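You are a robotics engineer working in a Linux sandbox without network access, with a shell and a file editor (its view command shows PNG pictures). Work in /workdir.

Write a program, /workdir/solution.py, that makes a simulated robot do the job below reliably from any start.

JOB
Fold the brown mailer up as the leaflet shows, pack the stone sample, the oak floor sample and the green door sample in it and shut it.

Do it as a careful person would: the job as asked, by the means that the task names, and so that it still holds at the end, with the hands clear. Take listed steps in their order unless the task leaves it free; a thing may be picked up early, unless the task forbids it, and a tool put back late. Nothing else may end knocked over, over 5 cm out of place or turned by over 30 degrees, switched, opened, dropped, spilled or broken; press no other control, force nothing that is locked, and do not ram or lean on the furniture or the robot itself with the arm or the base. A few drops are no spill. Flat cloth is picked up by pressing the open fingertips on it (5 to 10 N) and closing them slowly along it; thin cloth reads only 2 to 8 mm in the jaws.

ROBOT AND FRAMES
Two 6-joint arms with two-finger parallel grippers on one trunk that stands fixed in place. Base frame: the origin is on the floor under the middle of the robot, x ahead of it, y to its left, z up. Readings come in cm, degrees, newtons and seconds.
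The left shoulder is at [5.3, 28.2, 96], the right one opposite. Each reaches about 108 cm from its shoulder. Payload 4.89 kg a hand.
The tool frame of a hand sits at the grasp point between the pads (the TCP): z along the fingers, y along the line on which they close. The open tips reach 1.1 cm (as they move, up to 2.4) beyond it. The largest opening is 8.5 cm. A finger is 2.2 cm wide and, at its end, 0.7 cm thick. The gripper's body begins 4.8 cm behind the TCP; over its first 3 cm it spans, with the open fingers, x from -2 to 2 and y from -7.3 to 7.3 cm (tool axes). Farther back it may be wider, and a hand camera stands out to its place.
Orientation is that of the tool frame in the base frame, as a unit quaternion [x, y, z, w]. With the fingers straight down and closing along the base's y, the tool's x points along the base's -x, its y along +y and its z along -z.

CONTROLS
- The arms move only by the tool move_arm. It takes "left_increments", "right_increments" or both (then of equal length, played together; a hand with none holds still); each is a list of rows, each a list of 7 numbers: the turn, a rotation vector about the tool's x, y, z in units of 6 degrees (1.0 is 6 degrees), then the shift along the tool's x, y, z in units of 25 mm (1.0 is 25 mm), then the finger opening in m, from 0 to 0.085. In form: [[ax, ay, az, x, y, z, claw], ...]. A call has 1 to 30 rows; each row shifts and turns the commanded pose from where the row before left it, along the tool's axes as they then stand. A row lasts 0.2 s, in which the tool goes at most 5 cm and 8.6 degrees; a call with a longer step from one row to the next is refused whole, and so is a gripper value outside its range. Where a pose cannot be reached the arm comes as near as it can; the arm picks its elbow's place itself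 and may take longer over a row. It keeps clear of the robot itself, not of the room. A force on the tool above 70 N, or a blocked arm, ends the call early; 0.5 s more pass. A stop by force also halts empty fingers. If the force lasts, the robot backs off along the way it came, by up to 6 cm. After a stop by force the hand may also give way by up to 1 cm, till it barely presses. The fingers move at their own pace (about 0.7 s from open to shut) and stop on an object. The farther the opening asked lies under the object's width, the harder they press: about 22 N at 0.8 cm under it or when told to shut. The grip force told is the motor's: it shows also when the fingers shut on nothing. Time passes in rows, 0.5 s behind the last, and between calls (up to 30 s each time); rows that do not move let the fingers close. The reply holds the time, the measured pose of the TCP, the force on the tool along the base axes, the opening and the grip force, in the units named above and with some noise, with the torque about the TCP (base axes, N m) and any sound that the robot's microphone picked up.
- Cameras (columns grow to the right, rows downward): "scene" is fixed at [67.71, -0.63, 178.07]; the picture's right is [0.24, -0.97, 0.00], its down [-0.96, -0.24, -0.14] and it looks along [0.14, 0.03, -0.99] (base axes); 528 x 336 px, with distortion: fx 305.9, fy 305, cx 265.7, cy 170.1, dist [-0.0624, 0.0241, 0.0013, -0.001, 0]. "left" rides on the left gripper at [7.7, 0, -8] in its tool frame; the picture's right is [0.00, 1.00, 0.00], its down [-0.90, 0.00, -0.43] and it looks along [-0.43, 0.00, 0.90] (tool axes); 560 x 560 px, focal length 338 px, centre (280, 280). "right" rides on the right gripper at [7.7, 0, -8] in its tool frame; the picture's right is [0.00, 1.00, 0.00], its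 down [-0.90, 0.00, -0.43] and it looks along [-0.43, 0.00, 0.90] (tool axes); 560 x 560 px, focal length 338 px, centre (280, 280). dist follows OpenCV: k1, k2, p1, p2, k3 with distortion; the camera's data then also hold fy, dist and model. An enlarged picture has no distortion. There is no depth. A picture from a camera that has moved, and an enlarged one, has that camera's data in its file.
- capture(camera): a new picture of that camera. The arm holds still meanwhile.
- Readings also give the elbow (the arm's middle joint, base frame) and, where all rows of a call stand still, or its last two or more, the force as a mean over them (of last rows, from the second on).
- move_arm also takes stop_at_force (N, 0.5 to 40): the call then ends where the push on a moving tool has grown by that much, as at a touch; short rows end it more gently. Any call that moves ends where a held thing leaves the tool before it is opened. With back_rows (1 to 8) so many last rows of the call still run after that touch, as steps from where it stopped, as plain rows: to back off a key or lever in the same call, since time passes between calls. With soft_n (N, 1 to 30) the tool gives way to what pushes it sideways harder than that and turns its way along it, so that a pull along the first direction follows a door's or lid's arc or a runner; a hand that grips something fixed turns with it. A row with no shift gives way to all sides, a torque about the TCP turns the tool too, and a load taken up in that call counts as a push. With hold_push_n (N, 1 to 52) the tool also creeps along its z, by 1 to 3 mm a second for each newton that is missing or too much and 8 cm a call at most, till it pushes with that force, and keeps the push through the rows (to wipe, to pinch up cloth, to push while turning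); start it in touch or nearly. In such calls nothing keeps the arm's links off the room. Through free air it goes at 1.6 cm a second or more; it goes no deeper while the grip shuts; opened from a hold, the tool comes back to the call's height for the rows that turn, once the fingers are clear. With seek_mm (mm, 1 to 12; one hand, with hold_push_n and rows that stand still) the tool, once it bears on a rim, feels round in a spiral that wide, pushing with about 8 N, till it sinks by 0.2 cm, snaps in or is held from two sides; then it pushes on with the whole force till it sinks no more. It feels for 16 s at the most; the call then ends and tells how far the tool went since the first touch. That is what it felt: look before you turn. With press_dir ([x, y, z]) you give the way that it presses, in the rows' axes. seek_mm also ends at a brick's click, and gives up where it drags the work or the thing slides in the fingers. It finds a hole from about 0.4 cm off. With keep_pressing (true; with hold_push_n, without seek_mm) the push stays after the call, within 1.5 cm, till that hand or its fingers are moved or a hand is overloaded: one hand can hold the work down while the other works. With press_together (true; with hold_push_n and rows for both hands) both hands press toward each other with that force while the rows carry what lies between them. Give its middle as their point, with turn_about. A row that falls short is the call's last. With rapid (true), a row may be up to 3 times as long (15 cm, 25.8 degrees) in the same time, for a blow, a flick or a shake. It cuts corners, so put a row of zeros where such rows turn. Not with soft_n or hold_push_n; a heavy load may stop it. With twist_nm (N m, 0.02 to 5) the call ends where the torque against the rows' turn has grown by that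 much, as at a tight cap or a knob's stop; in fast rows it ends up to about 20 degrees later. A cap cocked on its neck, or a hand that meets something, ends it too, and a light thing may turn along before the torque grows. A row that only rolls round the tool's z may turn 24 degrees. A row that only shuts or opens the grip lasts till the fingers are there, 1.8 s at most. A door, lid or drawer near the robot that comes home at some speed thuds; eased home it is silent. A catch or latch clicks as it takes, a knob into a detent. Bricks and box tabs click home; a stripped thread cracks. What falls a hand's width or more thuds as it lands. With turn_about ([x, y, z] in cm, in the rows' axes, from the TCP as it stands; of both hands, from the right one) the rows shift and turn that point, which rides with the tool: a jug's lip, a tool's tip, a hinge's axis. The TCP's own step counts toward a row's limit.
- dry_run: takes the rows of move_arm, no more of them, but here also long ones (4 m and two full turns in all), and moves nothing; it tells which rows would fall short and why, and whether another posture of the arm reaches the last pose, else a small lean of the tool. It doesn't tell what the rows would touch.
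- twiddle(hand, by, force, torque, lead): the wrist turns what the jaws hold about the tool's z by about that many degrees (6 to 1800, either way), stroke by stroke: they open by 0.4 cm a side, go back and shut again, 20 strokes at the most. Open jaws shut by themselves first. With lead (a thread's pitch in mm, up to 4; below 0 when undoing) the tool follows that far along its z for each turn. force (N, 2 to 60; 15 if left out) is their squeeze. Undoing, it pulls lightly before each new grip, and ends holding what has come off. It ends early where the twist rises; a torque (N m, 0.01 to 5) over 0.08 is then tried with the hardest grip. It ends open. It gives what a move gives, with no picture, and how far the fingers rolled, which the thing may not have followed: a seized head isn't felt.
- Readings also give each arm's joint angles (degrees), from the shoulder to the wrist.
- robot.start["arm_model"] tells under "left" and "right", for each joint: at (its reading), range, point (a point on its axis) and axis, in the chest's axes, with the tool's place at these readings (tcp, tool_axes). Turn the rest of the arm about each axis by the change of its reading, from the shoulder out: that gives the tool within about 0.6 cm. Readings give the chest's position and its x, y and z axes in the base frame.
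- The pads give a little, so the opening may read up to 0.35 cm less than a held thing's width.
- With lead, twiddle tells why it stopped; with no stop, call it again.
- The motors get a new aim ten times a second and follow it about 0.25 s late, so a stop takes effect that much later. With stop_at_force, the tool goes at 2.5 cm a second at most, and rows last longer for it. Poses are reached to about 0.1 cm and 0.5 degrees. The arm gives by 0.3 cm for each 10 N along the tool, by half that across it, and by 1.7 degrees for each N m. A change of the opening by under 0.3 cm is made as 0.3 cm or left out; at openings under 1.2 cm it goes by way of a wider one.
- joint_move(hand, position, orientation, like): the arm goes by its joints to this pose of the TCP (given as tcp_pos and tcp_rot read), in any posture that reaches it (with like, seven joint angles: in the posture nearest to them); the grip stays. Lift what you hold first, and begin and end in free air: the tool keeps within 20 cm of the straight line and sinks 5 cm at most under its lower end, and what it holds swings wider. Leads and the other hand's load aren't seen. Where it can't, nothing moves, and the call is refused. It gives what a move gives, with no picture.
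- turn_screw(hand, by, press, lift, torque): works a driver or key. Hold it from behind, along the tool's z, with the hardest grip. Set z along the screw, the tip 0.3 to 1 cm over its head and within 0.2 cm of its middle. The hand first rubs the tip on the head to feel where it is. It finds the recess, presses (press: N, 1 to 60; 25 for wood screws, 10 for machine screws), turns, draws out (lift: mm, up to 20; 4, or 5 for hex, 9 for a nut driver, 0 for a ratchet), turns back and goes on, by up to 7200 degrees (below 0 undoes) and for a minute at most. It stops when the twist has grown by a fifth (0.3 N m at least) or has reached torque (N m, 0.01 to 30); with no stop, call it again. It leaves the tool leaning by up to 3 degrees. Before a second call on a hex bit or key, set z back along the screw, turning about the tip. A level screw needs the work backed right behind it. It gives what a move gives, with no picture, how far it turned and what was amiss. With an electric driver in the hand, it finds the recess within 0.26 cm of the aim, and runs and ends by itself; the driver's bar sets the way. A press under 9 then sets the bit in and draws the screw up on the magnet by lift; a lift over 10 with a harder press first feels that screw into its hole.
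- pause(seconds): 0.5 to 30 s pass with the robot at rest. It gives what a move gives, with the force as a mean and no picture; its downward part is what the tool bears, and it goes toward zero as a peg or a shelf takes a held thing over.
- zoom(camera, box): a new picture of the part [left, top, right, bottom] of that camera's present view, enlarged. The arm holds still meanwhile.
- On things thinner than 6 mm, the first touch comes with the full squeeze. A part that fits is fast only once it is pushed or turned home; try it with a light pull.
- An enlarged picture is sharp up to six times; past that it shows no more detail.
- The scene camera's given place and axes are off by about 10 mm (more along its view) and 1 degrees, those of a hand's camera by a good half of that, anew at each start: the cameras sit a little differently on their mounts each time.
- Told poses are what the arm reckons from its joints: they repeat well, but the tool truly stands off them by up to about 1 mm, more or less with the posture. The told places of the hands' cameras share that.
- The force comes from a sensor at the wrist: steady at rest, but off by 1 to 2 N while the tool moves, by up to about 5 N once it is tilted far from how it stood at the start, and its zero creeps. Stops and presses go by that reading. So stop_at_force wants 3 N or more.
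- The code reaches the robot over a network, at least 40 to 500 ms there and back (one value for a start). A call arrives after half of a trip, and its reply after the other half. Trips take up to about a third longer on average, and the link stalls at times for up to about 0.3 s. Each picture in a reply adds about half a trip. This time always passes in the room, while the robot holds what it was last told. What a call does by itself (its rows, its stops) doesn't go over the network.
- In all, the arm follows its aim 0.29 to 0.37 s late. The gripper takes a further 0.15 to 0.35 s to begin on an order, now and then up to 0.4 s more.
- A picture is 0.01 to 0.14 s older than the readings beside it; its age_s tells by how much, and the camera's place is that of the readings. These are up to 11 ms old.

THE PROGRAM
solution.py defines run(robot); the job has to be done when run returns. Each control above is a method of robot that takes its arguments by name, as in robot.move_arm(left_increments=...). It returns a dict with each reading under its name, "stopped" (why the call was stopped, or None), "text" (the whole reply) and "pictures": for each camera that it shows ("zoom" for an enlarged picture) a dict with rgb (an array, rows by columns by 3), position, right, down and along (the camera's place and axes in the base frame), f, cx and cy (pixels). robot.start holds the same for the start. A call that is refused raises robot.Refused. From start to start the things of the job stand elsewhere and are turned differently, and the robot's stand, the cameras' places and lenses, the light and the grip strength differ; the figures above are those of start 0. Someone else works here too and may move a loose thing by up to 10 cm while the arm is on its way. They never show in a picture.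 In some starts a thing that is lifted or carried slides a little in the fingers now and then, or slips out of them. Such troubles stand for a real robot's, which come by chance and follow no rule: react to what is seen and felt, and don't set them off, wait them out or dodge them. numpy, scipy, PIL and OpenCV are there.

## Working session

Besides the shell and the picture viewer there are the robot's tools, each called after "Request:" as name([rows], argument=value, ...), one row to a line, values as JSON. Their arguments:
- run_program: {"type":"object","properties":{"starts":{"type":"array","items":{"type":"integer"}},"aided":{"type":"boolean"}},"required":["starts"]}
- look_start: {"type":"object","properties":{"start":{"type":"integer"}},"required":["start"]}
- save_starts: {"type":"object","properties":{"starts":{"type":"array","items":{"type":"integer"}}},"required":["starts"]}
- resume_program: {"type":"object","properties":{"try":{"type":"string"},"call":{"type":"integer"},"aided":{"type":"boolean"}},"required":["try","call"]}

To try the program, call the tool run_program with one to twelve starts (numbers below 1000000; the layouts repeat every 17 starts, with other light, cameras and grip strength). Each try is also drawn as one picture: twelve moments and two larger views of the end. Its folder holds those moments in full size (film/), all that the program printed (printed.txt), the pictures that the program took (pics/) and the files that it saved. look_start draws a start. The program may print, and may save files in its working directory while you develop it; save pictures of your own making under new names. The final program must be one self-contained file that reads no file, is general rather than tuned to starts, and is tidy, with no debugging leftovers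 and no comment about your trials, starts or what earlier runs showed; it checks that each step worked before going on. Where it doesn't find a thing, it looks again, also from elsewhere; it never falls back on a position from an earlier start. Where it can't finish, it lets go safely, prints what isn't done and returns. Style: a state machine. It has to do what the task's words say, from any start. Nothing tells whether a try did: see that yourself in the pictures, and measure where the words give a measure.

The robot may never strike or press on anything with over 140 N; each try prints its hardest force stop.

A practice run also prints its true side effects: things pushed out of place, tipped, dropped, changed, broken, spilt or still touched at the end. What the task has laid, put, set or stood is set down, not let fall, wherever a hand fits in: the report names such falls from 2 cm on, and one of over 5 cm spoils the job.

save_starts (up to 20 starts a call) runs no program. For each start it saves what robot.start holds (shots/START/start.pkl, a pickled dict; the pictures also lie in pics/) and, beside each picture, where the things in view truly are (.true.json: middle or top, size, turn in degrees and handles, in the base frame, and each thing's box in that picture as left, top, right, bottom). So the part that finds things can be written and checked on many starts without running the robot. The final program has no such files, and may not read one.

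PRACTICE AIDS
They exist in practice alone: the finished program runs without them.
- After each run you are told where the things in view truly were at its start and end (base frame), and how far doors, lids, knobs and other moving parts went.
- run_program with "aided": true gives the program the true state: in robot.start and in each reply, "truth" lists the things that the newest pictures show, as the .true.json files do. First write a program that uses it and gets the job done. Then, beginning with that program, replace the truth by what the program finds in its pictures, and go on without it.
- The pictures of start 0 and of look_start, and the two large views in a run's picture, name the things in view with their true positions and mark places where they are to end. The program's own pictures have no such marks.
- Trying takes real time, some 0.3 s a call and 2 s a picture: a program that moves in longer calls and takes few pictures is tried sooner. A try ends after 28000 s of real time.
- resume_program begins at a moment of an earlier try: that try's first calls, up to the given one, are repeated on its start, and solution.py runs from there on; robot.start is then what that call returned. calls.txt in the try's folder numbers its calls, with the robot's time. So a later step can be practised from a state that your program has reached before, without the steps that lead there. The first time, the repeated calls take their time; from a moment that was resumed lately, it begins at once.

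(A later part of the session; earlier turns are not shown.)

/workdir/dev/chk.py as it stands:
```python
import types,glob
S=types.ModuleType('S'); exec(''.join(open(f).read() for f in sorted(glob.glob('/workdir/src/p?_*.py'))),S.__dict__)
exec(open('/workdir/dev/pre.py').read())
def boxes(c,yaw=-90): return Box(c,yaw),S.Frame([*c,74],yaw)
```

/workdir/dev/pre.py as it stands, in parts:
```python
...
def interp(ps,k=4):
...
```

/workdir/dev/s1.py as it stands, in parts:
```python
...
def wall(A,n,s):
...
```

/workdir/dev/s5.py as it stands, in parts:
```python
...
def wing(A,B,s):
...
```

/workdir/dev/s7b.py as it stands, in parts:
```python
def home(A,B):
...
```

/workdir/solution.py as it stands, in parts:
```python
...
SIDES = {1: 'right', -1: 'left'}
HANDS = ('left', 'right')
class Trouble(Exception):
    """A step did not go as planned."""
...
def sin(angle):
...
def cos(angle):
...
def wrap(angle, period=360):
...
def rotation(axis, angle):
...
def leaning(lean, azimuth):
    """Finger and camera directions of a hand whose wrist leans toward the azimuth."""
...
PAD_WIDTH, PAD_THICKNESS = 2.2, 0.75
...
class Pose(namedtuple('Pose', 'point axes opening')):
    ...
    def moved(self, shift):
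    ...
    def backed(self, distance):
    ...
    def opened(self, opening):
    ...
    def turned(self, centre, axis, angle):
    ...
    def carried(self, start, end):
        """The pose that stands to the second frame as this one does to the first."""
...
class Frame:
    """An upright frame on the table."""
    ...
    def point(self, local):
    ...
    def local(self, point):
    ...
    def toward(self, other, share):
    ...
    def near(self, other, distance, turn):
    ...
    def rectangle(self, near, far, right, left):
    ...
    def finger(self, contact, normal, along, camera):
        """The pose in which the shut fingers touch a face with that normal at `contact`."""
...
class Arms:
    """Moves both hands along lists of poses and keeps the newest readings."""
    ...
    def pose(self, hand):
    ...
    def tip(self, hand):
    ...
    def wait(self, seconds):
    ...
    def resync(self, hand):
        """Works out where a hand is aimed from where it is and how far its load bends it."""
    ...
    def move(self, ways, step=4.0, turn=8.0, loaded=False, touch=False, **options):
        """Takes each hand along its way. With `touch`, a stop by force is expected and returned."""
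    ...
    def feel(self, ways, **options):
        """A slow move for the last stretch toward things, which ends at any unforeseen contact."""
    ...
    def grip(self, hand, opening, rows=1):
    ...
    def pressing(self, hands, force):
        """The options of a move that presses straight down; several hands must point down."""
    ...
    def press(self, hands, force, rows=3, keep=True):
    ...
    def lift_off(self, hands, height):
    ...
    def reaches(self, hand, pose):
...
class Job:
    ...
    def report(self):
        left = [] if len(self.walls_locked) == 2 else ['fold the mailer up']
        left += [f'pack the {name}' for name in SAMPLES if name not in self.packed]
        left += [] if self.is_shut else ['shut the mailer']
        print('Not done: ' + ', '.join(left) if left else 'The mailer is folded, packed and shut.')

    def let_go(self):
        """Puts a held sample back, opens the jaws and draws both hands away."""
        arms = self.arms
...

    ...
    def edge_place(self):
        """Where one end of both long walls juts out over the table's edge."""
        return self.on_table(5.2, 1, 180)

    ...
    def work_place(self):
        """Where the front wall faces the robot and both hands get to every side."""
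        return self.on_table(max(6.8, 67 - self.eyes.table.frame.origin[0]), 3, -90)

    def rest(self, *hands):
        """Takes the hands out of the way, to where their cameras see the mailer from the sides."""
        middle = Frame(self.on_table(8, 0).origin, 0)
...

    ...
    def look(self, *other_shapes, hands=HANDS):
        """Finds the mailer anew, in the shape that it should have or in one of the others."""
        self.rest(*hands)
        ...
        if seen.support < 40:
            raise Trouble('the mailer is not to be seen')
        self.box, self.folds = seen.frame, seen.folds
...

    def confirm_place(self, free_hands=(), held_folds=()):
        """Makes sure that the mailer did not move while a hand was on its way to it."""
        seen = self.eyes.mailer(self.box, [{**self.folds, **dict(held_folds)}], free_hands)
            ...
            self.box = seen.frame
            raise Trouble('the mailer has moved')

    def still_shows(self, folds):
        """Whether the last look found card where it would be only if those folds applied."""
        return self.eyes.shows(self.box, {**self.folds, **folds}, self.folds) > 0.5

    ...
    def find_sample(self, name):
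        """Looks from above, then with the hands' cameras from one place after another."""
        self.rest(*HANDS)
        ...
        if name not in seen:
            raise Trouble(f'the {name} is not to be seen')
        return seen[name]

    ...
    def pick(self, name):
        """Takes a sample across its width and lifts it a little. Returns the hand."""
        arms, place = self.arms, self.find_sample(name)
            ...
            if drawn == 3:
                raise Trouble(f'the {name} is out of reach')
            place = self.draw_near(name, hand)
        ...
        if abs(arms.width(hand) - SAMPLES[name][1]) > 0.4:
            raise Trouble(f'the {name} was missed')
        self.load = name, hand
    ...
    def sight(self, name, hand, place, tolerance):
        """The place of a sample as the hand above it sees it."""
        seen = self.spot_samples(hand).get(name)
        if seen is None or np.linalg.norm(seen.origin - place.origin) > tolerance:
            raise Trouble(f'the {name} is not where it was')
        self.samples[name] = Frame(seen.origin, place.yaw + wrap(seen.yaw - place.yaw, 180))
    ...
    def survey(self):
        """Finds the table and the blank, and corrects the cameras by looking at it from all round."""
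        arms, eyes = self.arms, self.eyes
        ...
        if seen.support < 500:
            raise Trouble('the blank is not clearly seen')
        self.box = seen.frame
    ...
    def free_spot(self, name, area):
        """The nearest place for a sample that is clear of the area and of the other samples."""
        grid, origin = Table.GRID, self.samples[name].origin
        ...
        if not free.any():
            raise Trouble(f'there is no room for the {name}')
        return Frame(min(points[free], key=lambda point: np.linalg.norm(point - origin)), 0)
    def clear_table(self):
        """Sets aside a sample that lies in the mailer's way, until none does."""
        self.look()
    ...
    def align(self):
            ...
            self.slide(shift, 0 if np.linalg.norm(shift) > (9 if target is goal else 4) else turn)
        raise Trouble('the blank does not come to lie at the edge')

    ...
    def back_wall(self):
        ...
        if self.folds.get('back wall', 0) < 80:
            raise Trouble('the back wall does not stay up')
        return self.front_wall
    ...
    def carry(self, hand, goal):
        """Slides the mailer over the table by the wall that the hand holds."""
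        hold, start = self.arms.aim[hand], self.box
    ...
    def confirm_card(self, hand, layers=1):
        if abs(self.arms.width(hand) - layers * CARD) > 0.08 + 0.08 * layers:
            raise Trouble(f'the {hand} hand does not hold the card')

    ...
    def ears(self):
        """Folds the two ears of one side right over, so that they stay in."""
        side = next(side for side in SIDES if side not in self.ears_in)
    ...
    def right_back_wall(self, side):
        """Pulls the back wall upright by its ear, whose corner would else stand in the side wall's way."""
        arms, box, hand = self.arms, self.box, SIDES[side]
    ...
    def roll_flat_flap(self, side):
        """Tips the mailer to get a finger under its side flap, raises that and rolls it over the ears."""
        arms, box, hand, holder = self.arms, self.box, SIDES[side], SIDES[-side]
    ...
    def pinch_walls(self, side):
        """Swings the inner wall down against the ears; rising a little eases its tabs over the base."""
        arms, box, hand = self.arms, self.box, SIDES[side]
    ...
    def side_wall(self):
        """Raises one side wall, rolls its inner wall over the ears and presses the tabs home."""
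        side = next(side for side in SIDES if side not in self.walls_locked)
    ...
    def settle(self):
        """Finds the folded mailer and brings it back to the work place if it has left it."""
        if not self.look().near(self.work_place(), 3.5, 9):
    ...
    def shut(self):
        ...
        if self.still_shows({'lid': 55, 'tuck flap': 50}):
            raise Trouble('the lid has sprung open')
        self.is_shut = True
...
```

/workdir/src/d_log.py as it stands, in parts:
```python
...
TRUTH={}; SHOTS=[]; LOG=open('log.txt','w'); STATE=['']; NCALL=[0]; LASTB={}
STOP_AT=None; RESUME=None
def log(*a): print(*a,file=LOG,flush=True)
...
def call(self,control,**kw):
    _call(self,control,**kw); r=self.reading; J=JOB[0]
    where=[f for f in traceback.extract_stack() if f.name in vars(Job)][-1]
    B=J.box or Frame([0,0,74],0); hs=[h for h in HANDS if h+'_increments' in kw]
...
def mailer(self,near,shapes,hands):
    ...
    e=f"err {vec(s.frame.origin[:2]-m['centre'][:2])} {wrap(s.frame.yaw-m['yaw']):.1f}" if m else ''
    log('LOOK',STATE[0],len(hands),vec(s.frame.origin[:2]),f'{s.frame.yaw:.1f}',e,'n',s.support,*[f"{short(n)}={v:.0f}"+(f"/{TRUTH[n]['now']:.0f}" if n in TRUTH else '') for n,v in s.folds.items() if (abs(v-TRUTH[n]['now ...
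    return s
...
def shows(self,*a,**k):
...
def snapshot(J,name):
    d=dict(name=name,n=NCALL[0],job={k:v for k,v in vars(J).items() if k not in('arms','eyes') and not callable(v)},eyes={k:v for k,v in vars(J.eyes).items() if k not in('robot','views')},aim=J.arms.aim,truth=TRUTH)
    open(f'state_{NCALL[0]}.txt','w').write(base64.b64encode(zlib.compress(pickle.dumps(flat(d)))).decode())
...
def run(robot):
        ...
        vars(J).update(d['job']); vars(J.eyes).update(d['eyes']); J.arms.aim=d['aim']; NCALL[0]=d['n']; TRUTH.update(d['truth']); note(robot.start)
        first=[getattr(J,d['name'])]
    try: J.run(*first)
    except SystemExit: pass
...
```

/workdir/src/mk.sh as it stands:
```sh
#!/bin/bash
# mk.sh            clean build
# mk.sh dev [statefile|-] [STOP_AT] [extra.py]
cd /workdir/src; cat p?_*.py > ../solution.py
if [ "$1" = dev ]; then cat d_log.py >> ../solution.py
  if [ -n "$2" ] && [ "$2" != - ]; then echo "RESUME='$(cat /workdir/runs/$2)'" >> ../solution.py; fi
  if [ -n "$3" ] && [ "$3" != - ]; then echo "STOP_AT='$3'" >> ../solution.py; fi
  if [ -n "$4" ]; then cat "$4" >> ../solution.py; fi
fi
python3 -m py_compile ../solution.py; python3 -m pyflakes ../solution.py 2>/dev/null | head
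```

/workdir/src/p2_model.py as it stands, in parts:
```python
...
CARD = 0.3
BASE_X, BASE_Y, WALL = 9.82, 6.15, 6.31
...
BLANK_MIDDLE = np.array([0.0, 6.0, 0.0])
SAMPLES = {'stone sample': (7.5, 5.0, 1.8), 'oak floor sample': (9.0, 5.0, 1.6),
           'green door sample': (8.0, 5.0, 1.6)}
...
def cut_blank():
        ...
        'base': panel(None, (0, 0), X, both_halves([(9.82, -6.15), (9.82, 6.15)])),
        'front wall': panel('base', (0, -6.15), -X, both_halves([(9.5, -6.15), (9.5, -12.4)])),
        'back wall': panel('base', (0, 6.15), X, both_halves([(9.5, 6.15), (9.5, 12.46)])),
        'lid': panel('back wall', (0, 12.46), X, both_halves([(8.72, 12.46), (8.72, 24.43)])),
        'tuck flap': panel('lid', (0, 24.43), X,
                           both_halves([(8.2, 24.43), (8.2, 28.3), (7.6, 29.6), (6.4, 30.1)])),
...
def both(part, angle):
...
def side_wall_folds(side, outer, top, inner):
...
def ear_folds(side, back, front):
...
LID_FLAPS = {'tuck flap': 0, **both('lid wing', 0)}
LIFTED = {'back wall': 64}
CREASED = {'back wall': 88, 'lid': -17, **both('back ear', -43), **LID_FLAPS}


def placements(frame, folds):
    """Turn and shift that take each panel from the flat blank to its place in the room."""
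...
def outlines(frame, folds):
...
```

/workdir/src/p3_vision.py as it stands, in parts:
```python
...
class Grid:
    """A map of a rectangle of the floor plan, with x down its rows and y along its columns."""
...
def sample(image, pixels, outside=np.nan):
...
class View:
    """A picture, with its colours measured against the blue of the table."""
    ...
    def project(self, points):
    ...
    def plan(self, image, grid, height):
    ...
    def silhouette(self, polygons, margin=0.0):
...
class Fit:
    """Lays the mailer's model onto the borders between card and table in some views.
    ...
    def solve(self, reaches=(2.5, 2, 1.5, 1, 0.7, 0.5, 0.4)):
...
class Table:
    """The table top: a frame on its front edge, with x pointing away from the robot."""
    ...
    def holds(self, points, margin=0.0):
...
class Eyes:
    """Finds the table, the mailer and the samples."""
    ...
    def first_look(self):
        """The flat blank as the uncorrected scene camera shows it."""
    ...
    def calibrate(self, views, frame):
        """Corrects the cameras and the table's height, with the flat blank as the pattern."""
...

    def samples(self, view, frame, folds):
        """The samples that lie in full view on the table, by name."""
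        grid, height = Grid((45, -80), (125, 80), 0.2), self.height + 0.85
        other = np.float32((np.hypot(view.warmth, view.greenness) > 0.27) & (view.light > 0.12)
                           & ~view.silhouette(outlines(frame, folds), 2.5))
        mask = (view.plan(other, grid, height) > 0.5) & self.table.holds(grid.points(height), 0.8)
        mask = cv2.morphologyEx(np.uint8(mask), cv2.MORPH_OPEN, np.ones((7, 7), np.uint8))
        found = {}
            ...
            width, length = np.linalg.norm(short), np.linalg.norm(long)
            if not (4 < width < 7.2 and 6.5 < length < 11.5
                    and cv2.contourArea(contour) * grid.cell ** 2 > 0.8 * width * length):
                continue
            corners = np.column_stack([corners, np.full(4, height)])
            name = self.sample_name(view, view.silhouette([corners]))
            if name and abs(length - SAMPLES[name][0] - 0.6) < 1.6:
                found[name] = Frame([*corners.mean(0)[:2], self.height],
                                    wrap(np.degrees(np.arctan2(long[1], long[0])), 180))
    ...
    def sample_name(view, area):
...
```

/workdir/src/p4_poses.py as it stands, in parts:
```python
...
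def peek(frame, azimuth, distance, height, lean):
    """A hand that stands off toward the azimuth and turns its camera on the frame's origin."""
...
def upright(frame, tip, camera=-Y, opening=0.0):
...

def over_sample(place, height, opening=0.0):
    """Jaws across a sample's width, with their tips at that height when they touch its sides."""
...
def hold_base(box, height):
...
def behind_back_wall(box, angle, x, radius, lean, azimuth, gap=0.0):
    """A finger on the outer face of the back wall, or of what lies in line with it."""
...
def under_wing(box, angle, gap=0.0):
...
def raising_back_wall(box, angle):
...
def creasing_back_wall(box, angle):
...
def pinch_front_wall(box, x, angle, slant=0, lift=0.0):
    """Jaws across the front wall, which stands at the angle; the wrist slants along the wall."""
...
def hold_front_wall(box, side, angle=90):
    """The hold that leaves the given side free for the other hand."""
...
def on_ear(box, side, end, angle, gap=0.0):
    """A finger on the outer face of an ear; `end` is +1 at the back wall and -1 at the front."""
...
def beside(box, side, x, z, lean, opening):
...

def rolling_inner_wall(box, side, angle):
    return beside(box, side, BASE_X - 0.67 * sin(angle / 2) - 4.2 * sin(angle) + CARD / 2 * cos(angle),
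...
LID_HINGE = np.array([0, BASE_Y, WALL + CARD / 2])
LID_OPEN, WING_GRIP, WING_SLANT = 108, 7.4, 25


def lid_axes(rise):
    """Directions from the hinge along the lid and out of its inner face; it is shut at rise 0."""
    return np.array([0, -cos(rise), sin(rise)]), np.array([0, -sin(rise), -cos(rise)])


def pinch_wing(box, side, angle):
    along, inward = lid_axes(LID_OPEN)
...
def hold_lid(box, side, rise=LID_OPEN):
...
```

View /tmp/a.png

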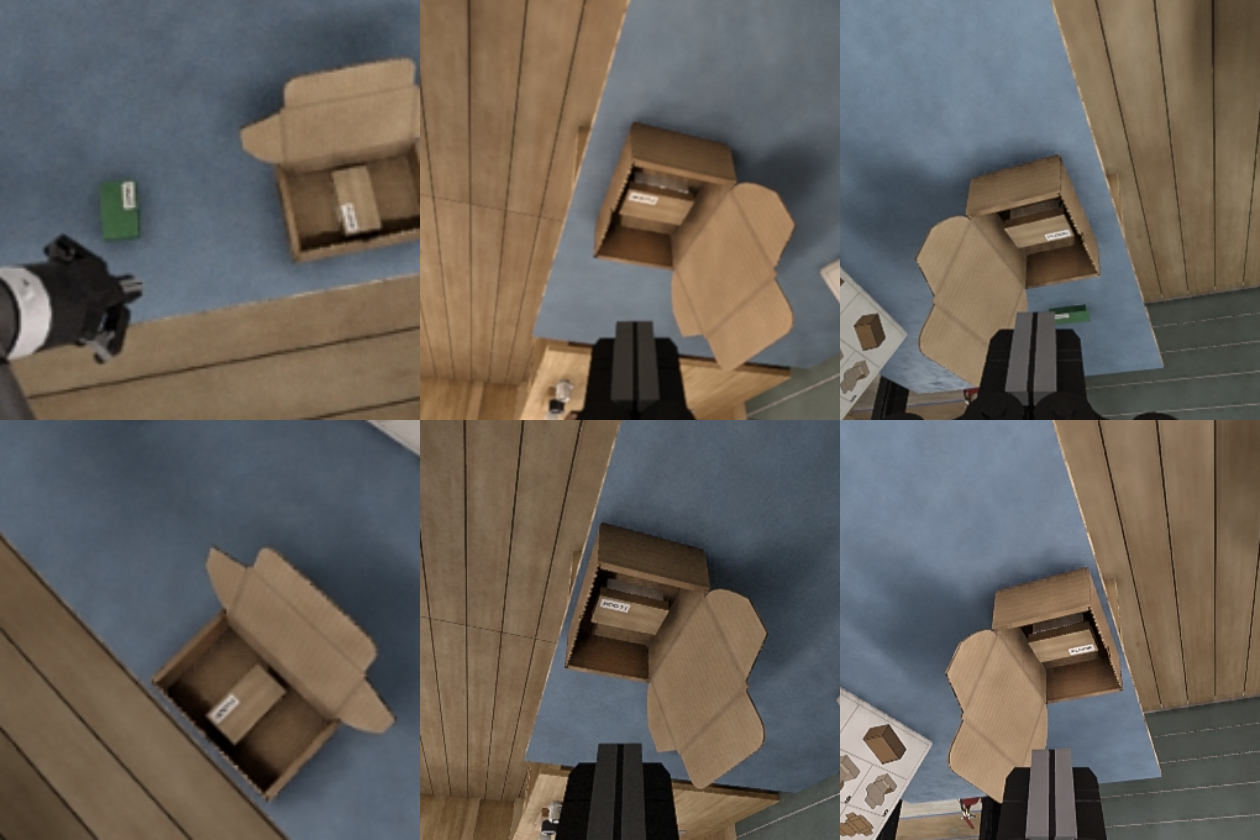

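```bash
cd /workdir; cp -r src /tmp/src_045; mkdir -p dev/old; cp -r src dev/old/src_045
python3 - <<'E'
import re
def sub(f,a,b):
    s=open(f).read(); assert s.count(a)==1,(f,a,s.count(a)); open(f,'w').write(s.replace(a,b))
f='src/p3_vision.py'
sub(f,'''        grid, height = Grid((45, -80), (125, 80), 0.2), self.height + 0.85
        other = np.float32((np.hypot(view.warmth, view.greenness) > 0.27) & (view.light > 0.12)
                           & ~view.silhouette(outlines(frame, folds), 2.5))
        mask = (view.plan(other, grid, height) > 0.5) & self.table.holds(grid.points(height), 0.8)
''','''        grid, top = Grid((45, -80), (125, 80), 0.2), self.height + 1.7
        other = np.float32((np.hypot(view.warmth, view.greenness) > 0.27) & (view.light > 0.12)
                           & ~view.silhouette(outlines(frame, folds), 2.5))
        mask = ((view.plan(other, grid, self.height) > 0.5) & (view.plan(other, grid, top) > 0.5)
                & self.table.holds(grid.points(top), 0.8))
''')
sub(f,'''            if not (4 < width < 7.2 and 6.5 < length < 11.5
                    and cv2.contourArea(contour) * grid.cell ** 2 > 0.8 * width * length):
                continue
            corners = np.column_stack([corners, np.full(4, height)])
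            name = self.sample_name(view, view.silhouette([corners]))
            if name and abs(length - SAMPLES[name][0] - 0.6) < 1.6:
''','''            if not (3.8 < width < 6.8 and cv2.contourArea(contour) * grid.cell ** 2 > 0.8 * width * length):
                continue
            corners = np.column_stack([corners, np.full(4, top)])
            name = self.sample_name(view, view.silhouette([corners]))
            if name and abs(length - SAMPLES[name][0] - 0.2) < 1.5:
''')
sub(f,'''    def samples(self, view, frame, folds):''','''    def contents(self, frame):
        """The colours inside the open box, as the newest scene picture shows them."""
        view = self.views[0]
        pixels = view.project(frame.point(Grid((-8.5, -5.5), (8.6, 5.6), 0.5).points(3)))
        return np.dstack([sample(image, pixels) for image in (np.log(view.light), view.warmth, view.greenness)])

    def samples(self, view, frame, folds):''')
f='src/p2_model.py'
sub(f,'''CREASED = {'back wall': 88, 'lid': -17, **both('back ear', -43), **LID_FLAPS}
''','''CREASED = {'back wall': 88, 'lid': -17, **both('back ear', -43), **LID_FLAPS}
AJAR = {'back wall': 90, 'lid': 52, 'tuck flap': 50, **both('lid wing', 100)}
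SHUT = {**AJAR, 'lid': 91, 'tuck flap': 89}
''')
open(f,'a').write('''

def footprint(name, place):
    length, width, _ = SAMPLES[name]
    return place.rectangle(-length / 2, length / 2, -width / 2, width / 2)
''')
f='src/p4_poses.py'
sub(f,'''def rolling_inner_wall(''','''def raising_outer_wall(box, side, angle):
    """The outer pad on a side wall whose inner wall is bent already and passes between the jaws."""
    lean, span = np.interp(angle, [30, 90], [60, 20]), 5 + PAD_THICKNESS
    return beside(box, side, BASE_X + 5.2 * cos(angle) + CARD / 2 * sin(angle) - span * cos(lean),
                  CARD / 2 + 5.2 * sin(angle) - CARD / 2 * cos(angle) + span * sin(lean), lean, 5)


def rolling_inner_wall(''')
E
cat > src/p5_job.py <<'E'


# ------------------------------------------------------------------------------------------- skills

class Bench:
    """The arms, the eyes and what is known about the things on the table."""

    def __init__(self, robot):
        self.arms, self.eyes = Arms(robot), Eyes(robot)
        self.box, self.folds = None, {}
        self.samples, self.packed, self.load = {}, [], None

    # -- places

    def on_table(self, x, y, yaw=0):
        table = self.eyes.table.frame
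        return Frame(table.point([x, y, 0]), table.yaw + yaw)

    def edge_place(self):
        """Where one end of both long walls juts out over the table's edge."""
        return self.on_table(5.2, 1, 180)

    def turning_place(self, yaw):
        return Frame(self.on_table(11, -5).origin - rotation(Z, yaw) @ BLANK_MIDDLE, yaw)

    def work_place(self, inset=6.8):
        """Where the front wall faces the robot and both hands get to every side."""
        return self.on_table(max(inset, 67 - self.eyes.table.frame.origin[0]), 3, -90)

    def at_edge(self, leeway=1.0):
        goal = self.edge_place()
        return (goal.near(self.box, 2.5 * leeway, 3.5 * leeway)
                and abs(goal.local(self.box.origin)[0]) < 0.45 * leeway)

    def work_area(self):
        """Outlines of the mailer and of the room that it and the hands need at the work place."""
        work = self.work_place()
        return [work.rectangle(-27, 27, -10, 7), work.rectangle(-20, 20, -12, 24),
                *outlines(self.box, self.folds)]

    def swept_area(self):
        """Outlines of all the places where the blank will pass on its way to the work place."""
        edge, work = self.edge_place(), self.work_place()
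        first, turn = self.turning_place(self.box.yaw), wrap(edge.yaw - self.box.yaw)
        polygons = self.work_area()
        for share in np.linspace(0, 1, 15):
            for frame in (self.box.toward(first, share), self.turning_place(self.box.yaw + share * turn),
                          self.turning_place(edge.yaw).toward(edge, share)):
                polygons += outlines(frame, {})
            polygons += outlines(edge.toward(work, share), CREASED)
        return polygons

    def free_spot(self, name, area):
        """The nearest place for a sample that is clear of the area and of the other samples."""
        grid, origin = Table.GRID, self.samples[name].origin
        points = grid.points(self.eyes.height)
        free = (~grid.cover(area, 8.5) & self.eyes.table.holds(points, 8) & (points[..., 0] < 86)
                & (points[..., 1] * origin[1] > 0) & (np.abs(points[..., 1]) < 52))
        for other in self.samples.keys() - {name}:
            free &= np.linalg.norm(points - self.samples[other].origin, axis=-1) > 13.5
        if not free.any():
            raise Trouble(f'there is no room for the {name}')
        return Frame(min(points[free], key=lambda point: np.linalg.norm(point - origin)), 0)

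    # -- getting clear

    def rest(self, *hands):
        """Takes the hands out of the way, to where their cameras see the mailer from the sides."""
        middle = Frame(self.on_table(8, 0).origin, 0)
        poses = {hand: peek(middle, 108 if hand == 'left' else -108, 32.5, 36, 32) for hand in hands}
        ways = {hand: [pose] for hand, pose in poses.items()
                if np.linalg.norm(self.arms.pose(hand).point - pose.point) > 1}
        if ways:
            self.arms.move(ways, step=5, turn=8.5)

    def let_go(self):
        """Puts a held sample back, opens the jaws and draws both hands away."""
        arms, safe_height = self.arms, self.eyes.height + 28
        with suppress(Trouble):
            self.put_back()
        self.load = None
        for hand in HANDS:
            with suppress(Trouble):
                arms.resync(hand)
                if arms.width(hand) > CARD / 2:
                    arms.grip(hand, min(arms.width(hand) + 2.5, 8.5), rows=4)
                if arms.tip(hand)[2] < safe_height:
                    clear = arms.aim[hand].backed(9)
                    arms.move({hand: [clear, clear.raised(max(0, safe_height - clear.point[2]))]},
                              step=2.5, loaded=True)
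        if self.eyes.table:
            with suppress(Trouble):
                self.rest(*HANDS)

    # -- looking

    def look(self, *other_shapes):
        """Finds the mailer anew, in the shape that it should have or in one of the others."""
        self.rest(*HANDS)
        seen = self.eyes.mailer(self.box, (self.folds, *other_shapes), HANDS)
        if seen.support < 40:
            raise Trouble('the mailer is not to be seen')
        self.box, self.folds = seen.frame, seen.folds
        return self.box

    def confirm_place(self, free_hand=None, held_folds=()):
        """Makes sure that the mailer did not move while a hand was on its way to it."""
        hands, leeway = ([free_hand], 1) if free_hand else ([], 2.5)
        seen = self.eyes.mailer(self.box, [{**self.folds, **dict(held_folds)}], hands)
        if not seen.frame.near(self.box, 0.9 * leeway, 3.5 * leeway):
            self.box = seen.frame
            raise Trouble('the mailer has moved')

    def still_shows(self, folds):
        """Whether the last look found card where it would be only if those folds applied."""
        return self.eyes.shows(self.box, {**self.folds, **folds}, self.folds) > 0.5

    def spot_samples(self, camera):
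        seen = self.eyes.samples(self.eyes.view(camera), self.box, self.folds)
        return {name: place for name, place in seen.items() if name not in self.packed}

    def find_sample(self, name):
        """Looks from above, then with the hands' cameras from one place after another."""
        self.rest(*HANDS)
        seen = self.spot_samples('scene')
        for x, y in ((8, 36), (8, -36), (22, 28), (22, -28), (-4, 44), (-4, -44), (6, 20), (6, -16)):
            if name in seen:
                break
            hand = 'left' if y > 0 else 'right'
            self.arms.move({hand: [self.on_table(x, y).hand(38 * Z, *leaning(10, 180), 8.5)]})
            seen.update(self.spot_samples(hand))
            self.rest(hand)
        self.samples.update(seen)
        if name not in seen:
            raise Trouble(f'the {name} is not to be seen')
        return seen[name]

    def sight(self, name, hand, tolerance):
        """The place of a sample as the hand above it sees it."""
        place, seen = self.samples[name], self.spot_samples(hand).get(name)
        if seen is None or np.linalg.norm(seen.origin - place.origin) > tolerance:
            raise Trouble(f'the {name} is not where it was')
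        self.samples[name] = Frame(seen.origin, place.yaw + wrap(seen.yaw - place.yaw, 180))
        return self.samples[name]

    # -- handling the samples

    def hemmed_in(self, name):
        """Whether another sample or a standing wall is where the open hand must go."""
        cover, place = Table.GRID.cover, self.samples[name]
        others = [footprint(other, self.samples[other]) for other in self.samples.keys() - {name}]
        walls = outlines(self.box, self.folds) if self.folds else []
        return ((cover([place.rectangle(-1.2, 1.2, -4.7, 4.7)]) & cover(others)).any()
                or (cover([place.rectangle(-10, 5.5, -8, 8)]) & cover(walls)).any())

    def draw_out(self, name, hand):
        """Presses a slanted finger on a sample that cannot be gripped and draws it to a free spot."""
        arms, place = self.arms, Frame(self.samples[name].origin, 0)
        shift = self.free_spot(name, self.work_area()).origin - place.origin
        top = place.finger(SAMPLES[name][2] * Z, Z, *leaning(33, 180))
        arms.move({hand: [top.raised(24).moved(-10 * X), top.raised(3)]}, step=3)
        if not arms.move({hand: [top.raised(-0.7)]}, step=0.5, touch=True, stop_at_force=4):
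            raise Trouble(f'the {name} was missed')
        arms.press([hand], 7)
        arms.move({hand: [arms.aim[hand].moved(shift)]}, step=1.2, loaded=True, **arms.pressing([hand], 7))
        arms.lift_off([hand], 24)

    def pick(self, name):
        """Takes a sample across its width and lifts it a little. Returns the hand."""
        arms = self.arms
        for _ in range(4):
            place = self.find_sample(name)
            hand = 'left' if place.origin[1] > 0 else 'right'
            if not self.hemmed_in(name) and arms.reaches(hand, over_sample(place, 13)):
                break
            self.draw_out(name, hand)
        else:
            raise Trouble(f'the {name} is out of reach')
        arms.move({hand: [over_sample(place, 26, 8.5).moved(min(0, 82 - place.origin[0]) * X),
                          over_sample(place, 11, 8.5)]})
        arms.move({hand: [over_sample(self.sight(name, hand, 3), 3.4, 7.8)]}, step=3)
        arms.feel({hand: [over_sample(self.sight(name, hand, 0.8), GRIP_HEIGHT, 7.8)]})
        place = self.sight(name, hand, 0.6)
        arms.grip(hand, 0)
        self.load = name, hand
        self.confirm_load()
        arms.move({hand: [over_sample(place, LOW_CARRY)]}, step=2)
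        return hand

    def confirm_load(self):
        name, hand = self.load
        if abs(self.arms.width(hand) - SAMPLES[name][1]) > 0.4:
            raise Trouble(f'the {name} is not in the hand')

    def set_down(self, place, level=0.0):
        """Lowers the held sample until it bears, at about that level, and lets go."""
        arms, (name, hand) = self.arms, self.load
        self.confirm_load()
        arms.feel({hand: [over_sample(place, level + 2)]})
        if not arms.move({hand: [over_sample(place, 0)]}, step=0.3, touch=True, stop_at_force=4):
            raise Trouble(f'the {name} found nothing to rest on')
        self.confirm_load()
        arms.move({hand: [arms.pose(hand).opened(6.6)] * 3})
        self.load = None
        arms.move({hand: [over_sample(place, 14, 6.6)]})

    def put_back(self):
        """Takes a sample that is still in the hand back to where it lay."""
        if self.load:
            arms, (name, hand) = self.arms, self.load
            arms.wait(0.5)
            self.confirm_load()
            arms.resync(hand)
            here, back = arms.aim[hand], over_sample(self.samples[name], LOW_CARRY)
            way = [back]
            if abs(self.box.local(here.point)[0]) < 16 and self.folds:
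                over_wall = here.raised(over_sample(self.box, HIGH_CARRY).point[2] - here.point[2])
                outward = np.sign(self.box.local(back.point)[0]) * self.box.axes[:, 0]
                outside = over_wall.moved((25 - (here.point - self.box.origin) @ outward) * outward)
                way = [over_wall, outside, outside.raised(LOW_CARRY - HIGH_CARRY), back]
            arms.move({hand: way}, step=2.5, loaded=True)
            self.set_down(self.samples[name])

    def lay_in(self, name):
        """Lays a sample in the middle of the box, on top of those that are in."""
        arms, box, hand = self.arms, self.box, self.pick(name)
        side = 1 if hand == 'right' else -1
        lying = self.samples[name]
        wide = side * max(0, 25 - side * box.local(lying.origin)[0]) * box.axes[:, 0]

        def across(x):
            return Frame(box.point([x * side, 0.3, 0]), box.yaw + 90)

        arms.move({hand: [over_sample(lying, LOW_CARRY).moved(wide), over_sample(across(23), LOW_CARRY),
                          over_sample(across(17), LOW_CARRY), over_sample(across(16), HIGH_CARRY),
                          over_sample(across(0), HIGH_CARRY)]}, step=3)
        self.confirm_place(SIDES[-side])
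        self.set_down(across(0), CARD + sum(SAMPLES[below][2] for below in self.packed))
        arms.move({hand: [upright(box, [18 * side, -5, 18], opening=5)]})

    # -- moving the mailer

    def slide(self, shift, turn):
        """Shifts and turns the flat blank under a finger of each hand."""
        arms, middle = self.arms, self.box.point(BLANK_MIDDLE)
        sweep = np.clip(1.25 * turn + 2 * np.sign(turn), -60, 60)
        ahead, aside = (0, 11) if turn else (-4.5, 9.8)
        ahead = max(ahead, 3 - self.eyes.table.frame.local(middle + shift)[0])

        def fingers(shares, height):
            frames = [Frame(middle + 1.05 * share * shift, sweep * (share - 0.5)) for share in shares]
            return {hand: [upright(frame, [ahead, side * aside, height], -X) for frame in frames]
                    for hand, side in (('left', 1), ('right', -1))}

        arms.move(fingers([0], 18), step=5)
        arms.move(fingers([0], 3))
        arms.feel(fingers([0], 0.7))
        self.confirm_place()
        arms.press(HANDS, 18)
        arms.move(fingers(np.linspace(0, 1, 7)[1:], 0.7), step=1.2, loaded=True, hold_push_n=18)
        arms.lift_off(HANDS, 12)
        yaw = self.box.yaw + sweep / 1.25
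        self.box = Frame(middle + shift - rotation(Z, yaw) @ BLANK_MIDDLE, yaw)

    def pin_base(self, force):
        self.arms.move({'left': [hold_base(self.box, 14), hold_base(self.box, 3)]})
        self.arms.feel({'left': [hold_base(self.box, 0.7)]})
        self.arms.press(['left'], force)
        self.confirm_place('right')

    def unpin_base(self):
        self.arms.lift_off(['left'], 9)
        self.arms.move({'left': [self.box.hand([2, -16, 24], *leaning(30, -90))]})

    def drag(self, shift):
        """Shifts the mailer under one finger, which keeps clear of the raised lid."""
        self.pin_base(18)
        self.arms.move({'left': [self.arms.aim['left'].moved(shift)]}, step=1.2, loaded=True,
                       **self.arms.pressing(['left'], 18))
        self.box = Frame(self.box.origin + shift, self.box.yaw)
        self.unpin_base()

    def carry(self, hand, goal):
        """Slides the mailer over the table by the wall that the hand holds."""
        hold, start = self.arms.aim[hand], self.box
        self.arms.move({hand: [hold.carried(start, start.toward(goal, share))
                               for share in np.linspace(0, 1, 10)[1:]]}, step=2, turn=6)
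        self.confirm_card(hand)
        self.box = goal

    def confirm_card(self, hand, layers=1):
        if abs(self.arms.width(hand) - layers * CARD) > 0.08 + 0.08 * layers:
            raise Trouble(f'the {hand} hand does not hold the card')

    def take_front_wall(self, side, place):
        """The hand of the other side holds the front wall upright and brings the mailer to the place."""
        arms, hand = self.arms, SIDES[-side]
        astride = hold_front_wall(self.box, side, self.folds['front wall']).opened(5)
        arms.move({hand: [astride.backed(11), astride.backed(4.5)]})
        arms.feel({hand: [astride]})
        arms.grip(hand, 0)
        self.confirm_card(hand)
        arms.move({hand: [hold_front_wall(self.box, side)]}, turn=6)
        self.confirm_place(SIDES[side], {'front wall': 90})
        if not self.box.near(place, 1.5, 5):
            self.carry(hand, place)
        return self.box

    def leave_front_wall(self, side, angle):
        hold = hold_front_wall(self.box, side, angle)
        self.arms.move({SIDES[-side]: [hold] + [hold.opened(3.5)] * 4 + [hold.opened(3.5).backed(12)]})

    def settle(self):
        """Finds the folded mailer and brings it back to the work place if it has left it."""
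        if not self.look().near(self.work_place(), 3, 9):
            self.take_front_wall(1, self.work_place())
            self.leave_front_wall(1, 90)
            self.look()
        return self.box

    # -- folding the walls

    def lift_lid(self):
        """Gets a finger under the wing that juts over the table's edge and swings it up."""
        arms, box = self.arms, self.box
        below = box.hand([15, 24.5, -2], *leaning(40, 65))
        arms.move({'right': [below.raised(14), below.raised(7)]})
        arms.feel({'right': [below]})
        arms.feel({'right': [under_wing(box, 0, 0.8)]})
        arms.move({'right': [under_wing(box, angle) for angle in range(0, 136, 15)]}, step=2)
        arms.wait(1.5)
        arms.move({'right': [under_wing(box, angle) for angle in (110, 85, 60, 42)]}, step=3)

    def crease_back_wall(self):
        """Bends the back wall right over, for card springs back by about half."""
        arms, box = self.arms, self.box
        arms.move({'right': [behind_back_wall(box, 45, 7.9, 9, 62, 62), raising_back_wall(box, 55)]}, step=2)
        arms.move({'right': [raising_back_wall(box, angle) for angle in (60, 75, 90, 105, 120, 132)]}, step=1.5)
        for angle in (135, 145, 155, 163, 170, 176):
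            arms.move({'right': [creasing_back_wall(box, angle)]}, step=0.8, turn=5, loaded=True)
            if np.linalg.norm(arms.force('right')) > 40:
                break
        arms.wait(4)
        arms.move({'right': [creasing_back_wall(box, angle) for angle in (160, 140, 120)]
                   + [raising_back_wall(box, angle) for angle in (100, 85, 70)]}, step=1, loaded=True)
        arms.move({'right': [box.hand(tip, *leaning(25, 75)) for tip in ([5, 21, 10], [5, 26, 26])]})

    def raise_front_wall(self, goal):
        """Pinches the front wall where it juts out, folds it up and carries the mailer by it."""
        arms, box = self.arms, self.box

        def pinch(frame, angle, lift=0.2):
            return pinch_front_wall(frame, 7.9, angle, 22, lift)

        astride = pinch(box, 12, -0.9).opened(4)
        arms.move({'left': [box.hand([6, -16, 14], *leaning(45, -75), 4), astride.backed(5.5).raised(9),
                            astride.backed(5.5)]})
        arms.feel({'left': [astride]})
        arms.move({'left': [pinch(box, 12, 0.1)]})
        arms.wait(0.6)
        self.confirm_card('left')
        self.confirm_place('right')
        arms.move({'left': [pinch(box, angle) for angle in (25, 40, 55, 70, 90)]}, turn=6)
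        self.carry('left', goal)
        arms.move({'left': [pinch(goal, 110)] * 8})
        loose = pinch(goal, 62, 0.1)
        arms.move({'left': [pinch(goal, 90, 0.1), loose] + [loose.opened(4)] * 4 + [loose.opened(4).backed(9)]})

    def fold_ear(self, side, end, first, last):
        arms, box, hand = self.arms, self.box, SIDES[side]
        ready, clear = on_ear(box, side, end, first, 2.2), on_ear(box, side, end, 90, 1)
        arms.move({hand: [ready.backed(6).moved(box.axes @ [4 * side, -0.5, 5]), ready.backed(6)]})
        arms.feel({hand: [ready]})
        arms.move({hand: [on_ear(box, side, end, angle) for angle in np.linspace(first, last, 9)]}, step=1.5)
        arms.wait(2)
        arms.move({hand: [on_ear(box, side, end, 140), on_ear(box, side, end, 110), clear, clear.backed(10)]},
                  step=3)

    def right_back_wall(self, side):
        """Pulls the back wall upright by its ear, whose corner would else stand in the side wall's way."""
        arms, box, hand = self.arms, self.box, SIDES[side]
        astride = upright(box, [9.4 * side, 2.9, 3.8], opening=3.5)
        arms.move({hand: [astride.moved(box.axes @ [5 * side, 0, 14]), astride.raised(4)]})
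        arms.feel({hand: [astride]})
        arms.grip(hand, 0)
        self.confirm_card(hand)
        pulled = astride.turned(box.point([0, BASE_Y, 0]), box.axes[:, 0],
                                np.clip(91 - self.folds['back wall'], 3, 14))
        arms.move({hand: [pulled.opened(0)] * 4 + [pulled] * 4 + [pulled.raised(5)]}, step=1, turn=3)

    def roll_flat_flap(self, side):
        """Tips the mailer to get a finger under its side flap, raises that and rolls it over the ears."""
        arms, box, hand, holder = self.arms, self.box, SIDES[side], SIDES[-side]

        def tipped(angle):
            return hold_front_wall(box, side).turned(box.point([-side * BASE_X, 0, 0]), box.axes[:, 1],
                                                     -side * angle)

        outside = beside(box, side, 26, 3.5, 40, 0)
        arms.move({hand: [outside.raised(12), outside], holder: [tipped(0), tipped(12)]})
        self.confirm_card(holder)
        arms.move({hand: [under_side_flap(box, side, 22)]}, step=2)
        arms.move({hand: [under_side_flap(box, side, angle) for angle in (35, 50, 60)],
                   holder: [tipped(6), tipped(0)]}, step=2)
        arms.move({hand: [under_side_flap(box, side, angle, 5) for angle in (60, 60, 70, 80, 90)]}, step=2)
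        arms.move({hand: [rolling_inner_wall(box, side, angle) for angle in range(15, 91, 15)]}, step=1)

    def raise_sprung_flap(self, side):
        arms, box, hand = self.arms, self.box, SIDES[side]
        ready = raising_outer_wall(box, side, 28)
        arms.move({hand: [ready.backed(7).raised(9), ready.backed(5)]})
        arms.feel({hand: [ready]})
        arms.move({hand: [raising_outer_wall(box, side, angle) for angle in range(30, 91, 10)]}, step=1)

    def pinch_walls(self, side):
        """Swings the inner wall down against the ears; rising a little eases its tabs over the base."""
        arms, box, hand = self.arms, self.box, SIDES[side]

        def astride(x, z, opening):
            return upright(box, [side * x, 0, z], opening=opening)

        arms.move({hand: [beside(box, side, 5, 3.2, 0, 5)]}, step=1)
        arms.move({hand: [astride(8.5, 2.2, 3.5)] * 3 + [astride(8.5, 1.5, 3.5)]}, step=1)
        for rise in (0.3, 0.6, 0.9):
            arms.move({hand: [astride(9.1, 1.5, 2.4)] * 3}, step=1)
            arms.move({hand: [astride(9.48, 1.5 + rise * share, 0) for share in np.linspace(0, 1, 6)]})
            if arms.width(hand) < 3.6 * CARD:
                break
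        self.confirm_card(hand, 3)
        arms.move({hand: [astride(9.48, 1.6, 4)] * 4 + [astride(9.48, WALL + 3, 4)]})

    def press_tabs_home(self, side, clicks_before):
        arms, box, hand = self.arms, self.box, SIDES[side]
        arms.grip(hand, 0)
        arms.move({hand: [upright(box, [side * 9.48, 0, WALL + 1])]}, step=1)
        for force in (26, 45):
            arms.press([hand], force, rows=7, keep=False)
            if arms.clicks >= clicks_before + 2:
                break
        arms.lift_off([hand], 6)
        arms.move({hand: [upright(box, [side * 20, -4, 18])]})

    # -- folding the lid

    def take_wings(self, sides):
        arms = self.arms
        pinches = {SIDES[side]: pinch_wing(self.box, side, 0) for side in sides}
        for index, (hand, pinch) in enumerate(pinches.items()):
            wide = pinch.opened(8.5)
            arms.move({hand: [wide.backed(9).raised(4), wide.backed(7), wide]})
            if index == 0:
                self.confirm_place(SIDES[-sides[0]])
        arms.move({hand: [pinch] for hand, pinch in pinches.items()})
        for hand in pinches:
            self.confirm_card(hand)

    def bend_wing(self, side):
        arms, box, hand = self.arms, self.box, SIDES[side]
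        self.folds[f'{hand} lid wing'] = 80
        arms.move({hand: [pinch_wing(box, side, angle) for angle in range(20, 121, 20)]}, turn=7)
        arms.wait(1)
        loose = pinch_wing(box, side, 62)
        arms.move({hand: [pinch_wing(box, side, 100), pinch_wing(box, side, 80), loose] + [loose.opened(4)] * 3
                   + [loose.opened(4).backed(6.3), pinch_wing(box, side, 30).opened(4.1).backed(7.8)]})

    def take_lid(self, side, rise):
        """Squeezes a bent wing flat against the lid and keeps hold of both."""
        arms, hand = self.arms, SIDES[side]
        outside, at_edge, *inside = (fork_lid(self.box, side, *stage, rise) for stage in FORK_STAGES)
        if arms.tip(hand)[2] > self.eyes.height + 28:
            arms.move({hand: [outside.backed(4).raised(6)]})
        arms.move({hand: [outside]})
        arms.move({hand: [at_edge]}, step=1.5)
        arms.move({hand: inside}, step=0.7)
        arms.move({hand: [hold_lid(self.box, side, rise)]})
        arms.wait(1.5)
        self.confirm_card(hand, 2.5)

    def tuck_in(self, rise):
        """Lowers the held lid while a finger bends the tuck flap past the front wall."""
        arms, box = self.arms, self.box
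        arms.move({'left': [hold_lid(box, -1, angle) for angle in np.linspace(rise, 45, 7)[1:]]}, step=1.5)
        arms.move({'right': [upright(box, [16, -5, 24]), on_tuck(box, 45, 0, 4.3, 3).raised(4),
                             on_tuck(box, 45, 0, 4.3, 2)]})
        for stages in (TUCK_STAGES[:6], TUCK_STAGES[6:]):
            arms.move({'right': [on_tuck(box, *stage) for stage in stages],
                       'left': [hold_lid(box, -1, stage[0]) for stage in stages]}, step=1.2)

    def press_lid_home(self):
        arms, box, rise = self.arms, self.box, TUCK_STAGES[-1][0]
        away = on_tuck(box, *TUCK_STAGES[-1], 2)
        arms.move({'right': [away, away.raised(5), on_lid(box, rise, 1.5), on_lid(box, rise)]}, step=2)
        arms.move({'left': [fork_lid(box, -1, depth, 1.4, 0.6, rise) for depth in (3, 3, 3, -4)]}, step=1.5)
        arms.move({'right': [on_lid(box, angle) for angle in (12, 4, 0)]}, step=0.7)
        arms.press(['right'], 12, rows=5, keep=False)
        arms.lift_off(['right'], 10)
        arms.move({'left': [fork_lid(box, -1, -8, 1.4, 0.6, rise).raised(10)]})
E
cat > src/p6_job.py <<'E'


# ------------------------------------------------------------------------------------ state machine

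class Job(Bench):
    """Each state looks, acts, checks and returns the state that comes next:

        survey > clear_table > align > back_wall > front_wall > ears (each side)
        > side_wall (each side) > pack (each sample) > wings > shut

    A state that meets trouble lets go of everything and begins again.
    """

    MOST_FAILURES, MOST_STEPS = 6, 70

    def __init__(self, robot):
        super().__init__(robot)
        self.ears_in, self.walls_locked, self.contents, self.is_shut = [], [], None, False
        self.state = self.survey

    def run(self):
        failures = Counter()
        for _ in range(self.MOST_STEPS):
            try:
                self.state = self.state()
            except Trouble as trouble:
                print(f'{self.state.__name__}: {trouble}')
                failures[self.state] += 1
                self.let_go()
            if self.state is None or failures[self.state] >= self.MOST_FAILURES:
                break
        if self.state:
            self.let_go()
        self.report()

    def report(self):
        undone = [] if len(self.walls_locked) == len(SIDES) else ['fold the mailer up']
        undone += [f'pack the {name}' for name in SAMPLES if name not in self.packed]
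        undone += [] if self.is_shut else ['shut the mailer']
        print('Not done: ' + ', '.join(undone) if undone else 'The mailer is folded, packed and shut.')

    def survey(self):
        """Finds the table and the blank, and corrects the cameras by looking at it from all round."""
        arms, eyes = self.arms, self.eyes
        self.box = eyes.first_look().frame
        x, y, _ = eyes.table.frame.local(self.box.point(BLANK_MIDDLE))
        middle, views = self.on_table(min(x, 14, 75 - eyes.table.frame.origin[0]), np.clip(y, -6, 6)), []
        for left, right in ((170, -65), (65, -170)):
            arms.move({'left': [peek(middle, left, 14, 30, 5)], 'right': [peek(middle, right, 14, 30, 5)]})
            views += [eyes.view(hand) for hand in HANDS]
        self.rest(*HANDS)
        views += [eyes.view(camera) for camera in ('scene', *HANDS)]
        seen = eyes.calibrate(views, self.box)
        if seen.support < 500:
            raise Trouble('the blank is not clearly seen')
        self.box = seen.frame
        return self.clear_table

    def in_the_way(self):
        taken = Table.GRID.cover(self.swept_area(), 2)
        return [name for name, place in self.samples.items()
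                if (taken & Table.GRID.cover([footprint(name, place)])).any()]

    def clear_table(self):
        """Sets aside a sample that lies in the mailer's way, until none does."""
        self.look()
        self.samples = {}
        for name in SAMPLES:
            if name not in self.samples:
                self.find_sample(name)
        if not self.in_the_way():
            return self.align
        name = self.in_the_way()[0]
        hand = self.pick(name)
        spot = self.free_spot(name, self.swept_area())
        self.arms.move({hand: [over_sample(spot, LOW_CARRY)]}, step=3)
        self.set_down(spot)
        return self.clear_table

    def align(self):
        """Slides and turns the blank until it lies at the table's edge."""
        goal, planned = self.edge_place(), self.box
        for _ in range(10):
            box = self.look()
            if self.at_edge():
                return self.back_wall
            if not box.near(planned, 6, 30) and self.in_the_way():
                return self.clear_table
            turn = wrap(goal.yaw - box.yaw)
            target = goal if abs(turn) < 20 else self.turning_place(box.yaw)
            shift = target.point(BLANK_MIDDLE) - box.point(BLANK_MIDDLE)
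            self.slide(shift, 0 if np.linalg.norm(shift) > (9 if target is goal else 4) else turn)
            planned = self.box
        raise Trouble('the blank does not come to lie at the edge')

    def back_wall(self):
        """Raises the back wall, with the lid on it, and creases it far enough to stay upright."""
        self.look({}, LIFTED, CREASED)
        flat = self.folds.get('back wall', 0) < 40
        if flat and not self.at_edge(1.5):
            self.folds = {}
            return self.align
        self.pin_base(35)
        if flat:
            self.lift_lid()
        else:
            self.arms.move({'right': [under_wing(self.box, 42).backed(14), under_wing(self.box, 42)]})
        self.crease_back_wall()
        self.unpin_base()
        self.folds = CREASED
        self.look({}, LIFTED)
        if self.folds.get('back wall', 0) < 80:
            raise Trouble('the back wall does not stay up')
        return self.front_wall

    def front_wall(self):
        """Folds the front wall up, once its end juts out over the table's edge."""
        raised, end = {**self.folds, 'front wall': 56}, [7.9, -9, 0]
        box, edge = self.look(raised), self.edge_place()
        if 'front wall' in self.folds:
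            return self.ears
        shift = edge.point(end) - box.point(end)
        inward, aside, _ = shift @ edge.axes
        if inward > 1 or np.hypot(inward, aside) > 6:
            self.drag(shift)
        else:
            self.raise_front_wall(self.work_place(3.5))
        return self.front_wall

    def ears(self):
        """Folds the two ears of one side right over, so that they stay in."""
        side = next(side for side in SIDES if side not in self.ears_in)
        self.look()
        self.take_front_wall(side, self.work_place(3.5))
        self.fold_ear(side, 1, -50, 166)
        self.fold_ear(side, -1, 0, 172)
        self.rest(SIDES[side])
        self.leave_front_wall(side, 65)
        self.folds = {**self.folds, **ear_folds(side, 92, 97)}
        self.look()
        if self.still_shows(ear_folds(side, -43, 97)) or self.still_shows(ear_folds(side, 92, 0)):
            raise Trouble(f'a {SIDES[side]} ear has not stayed in')
        self.ears_in.append(side)
        return self.side_wall if len(self.ears_in) == len(SIDES) else self.ears

    def side_wall(self):
        """Raises one side wall, rolls its inner wall over the ears and presses the tabs home."""
        side = next(side for side in SIDES if side not in self.walls_locked)
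        outer_wall, clicks = f'{SIDES[side]} outer wall', self.arms.clicks
        sprung = side_wall_folds(side, 43, 50, 50)
        self.folds = {**self.folds, **side_wall_folds(side, 0, 0, 0)}
        self.look({**self.folds, **sprung})
        self.take_front_wall(side, self.work_place())
        if self.folds[outer_wall]:
            self.raise_sprung_flap(side)
        else:
            if not self.walls_locked:
                self.right_back_wall(side)
            self.roll_flat_flap(side)
        self.pinch_walls(side)
        self.press_tabs_home(side, clicks)
        self.rest(SIDES[side])
        self.leave_front_wall(side, 90)
        loose = self.folds
        self.folds = {**loose, **side_wall_folds(side, 90, 90, 90), **ear_folds(side, 90, 90),
                      'front wall': 90, 'back wall': 90}
        self.look({**loose, **sprung})
        if self.folds[outer_wall] < 90 or self.still_shows(sprung):
            self.folds = loose
            raise Trouble(f'the {SIDES[side]} wall has sprung open')
        self.walls_locked.append(side)
        return self.pack if len(self.walls_locked) == len(SIDES) else self.side_wall

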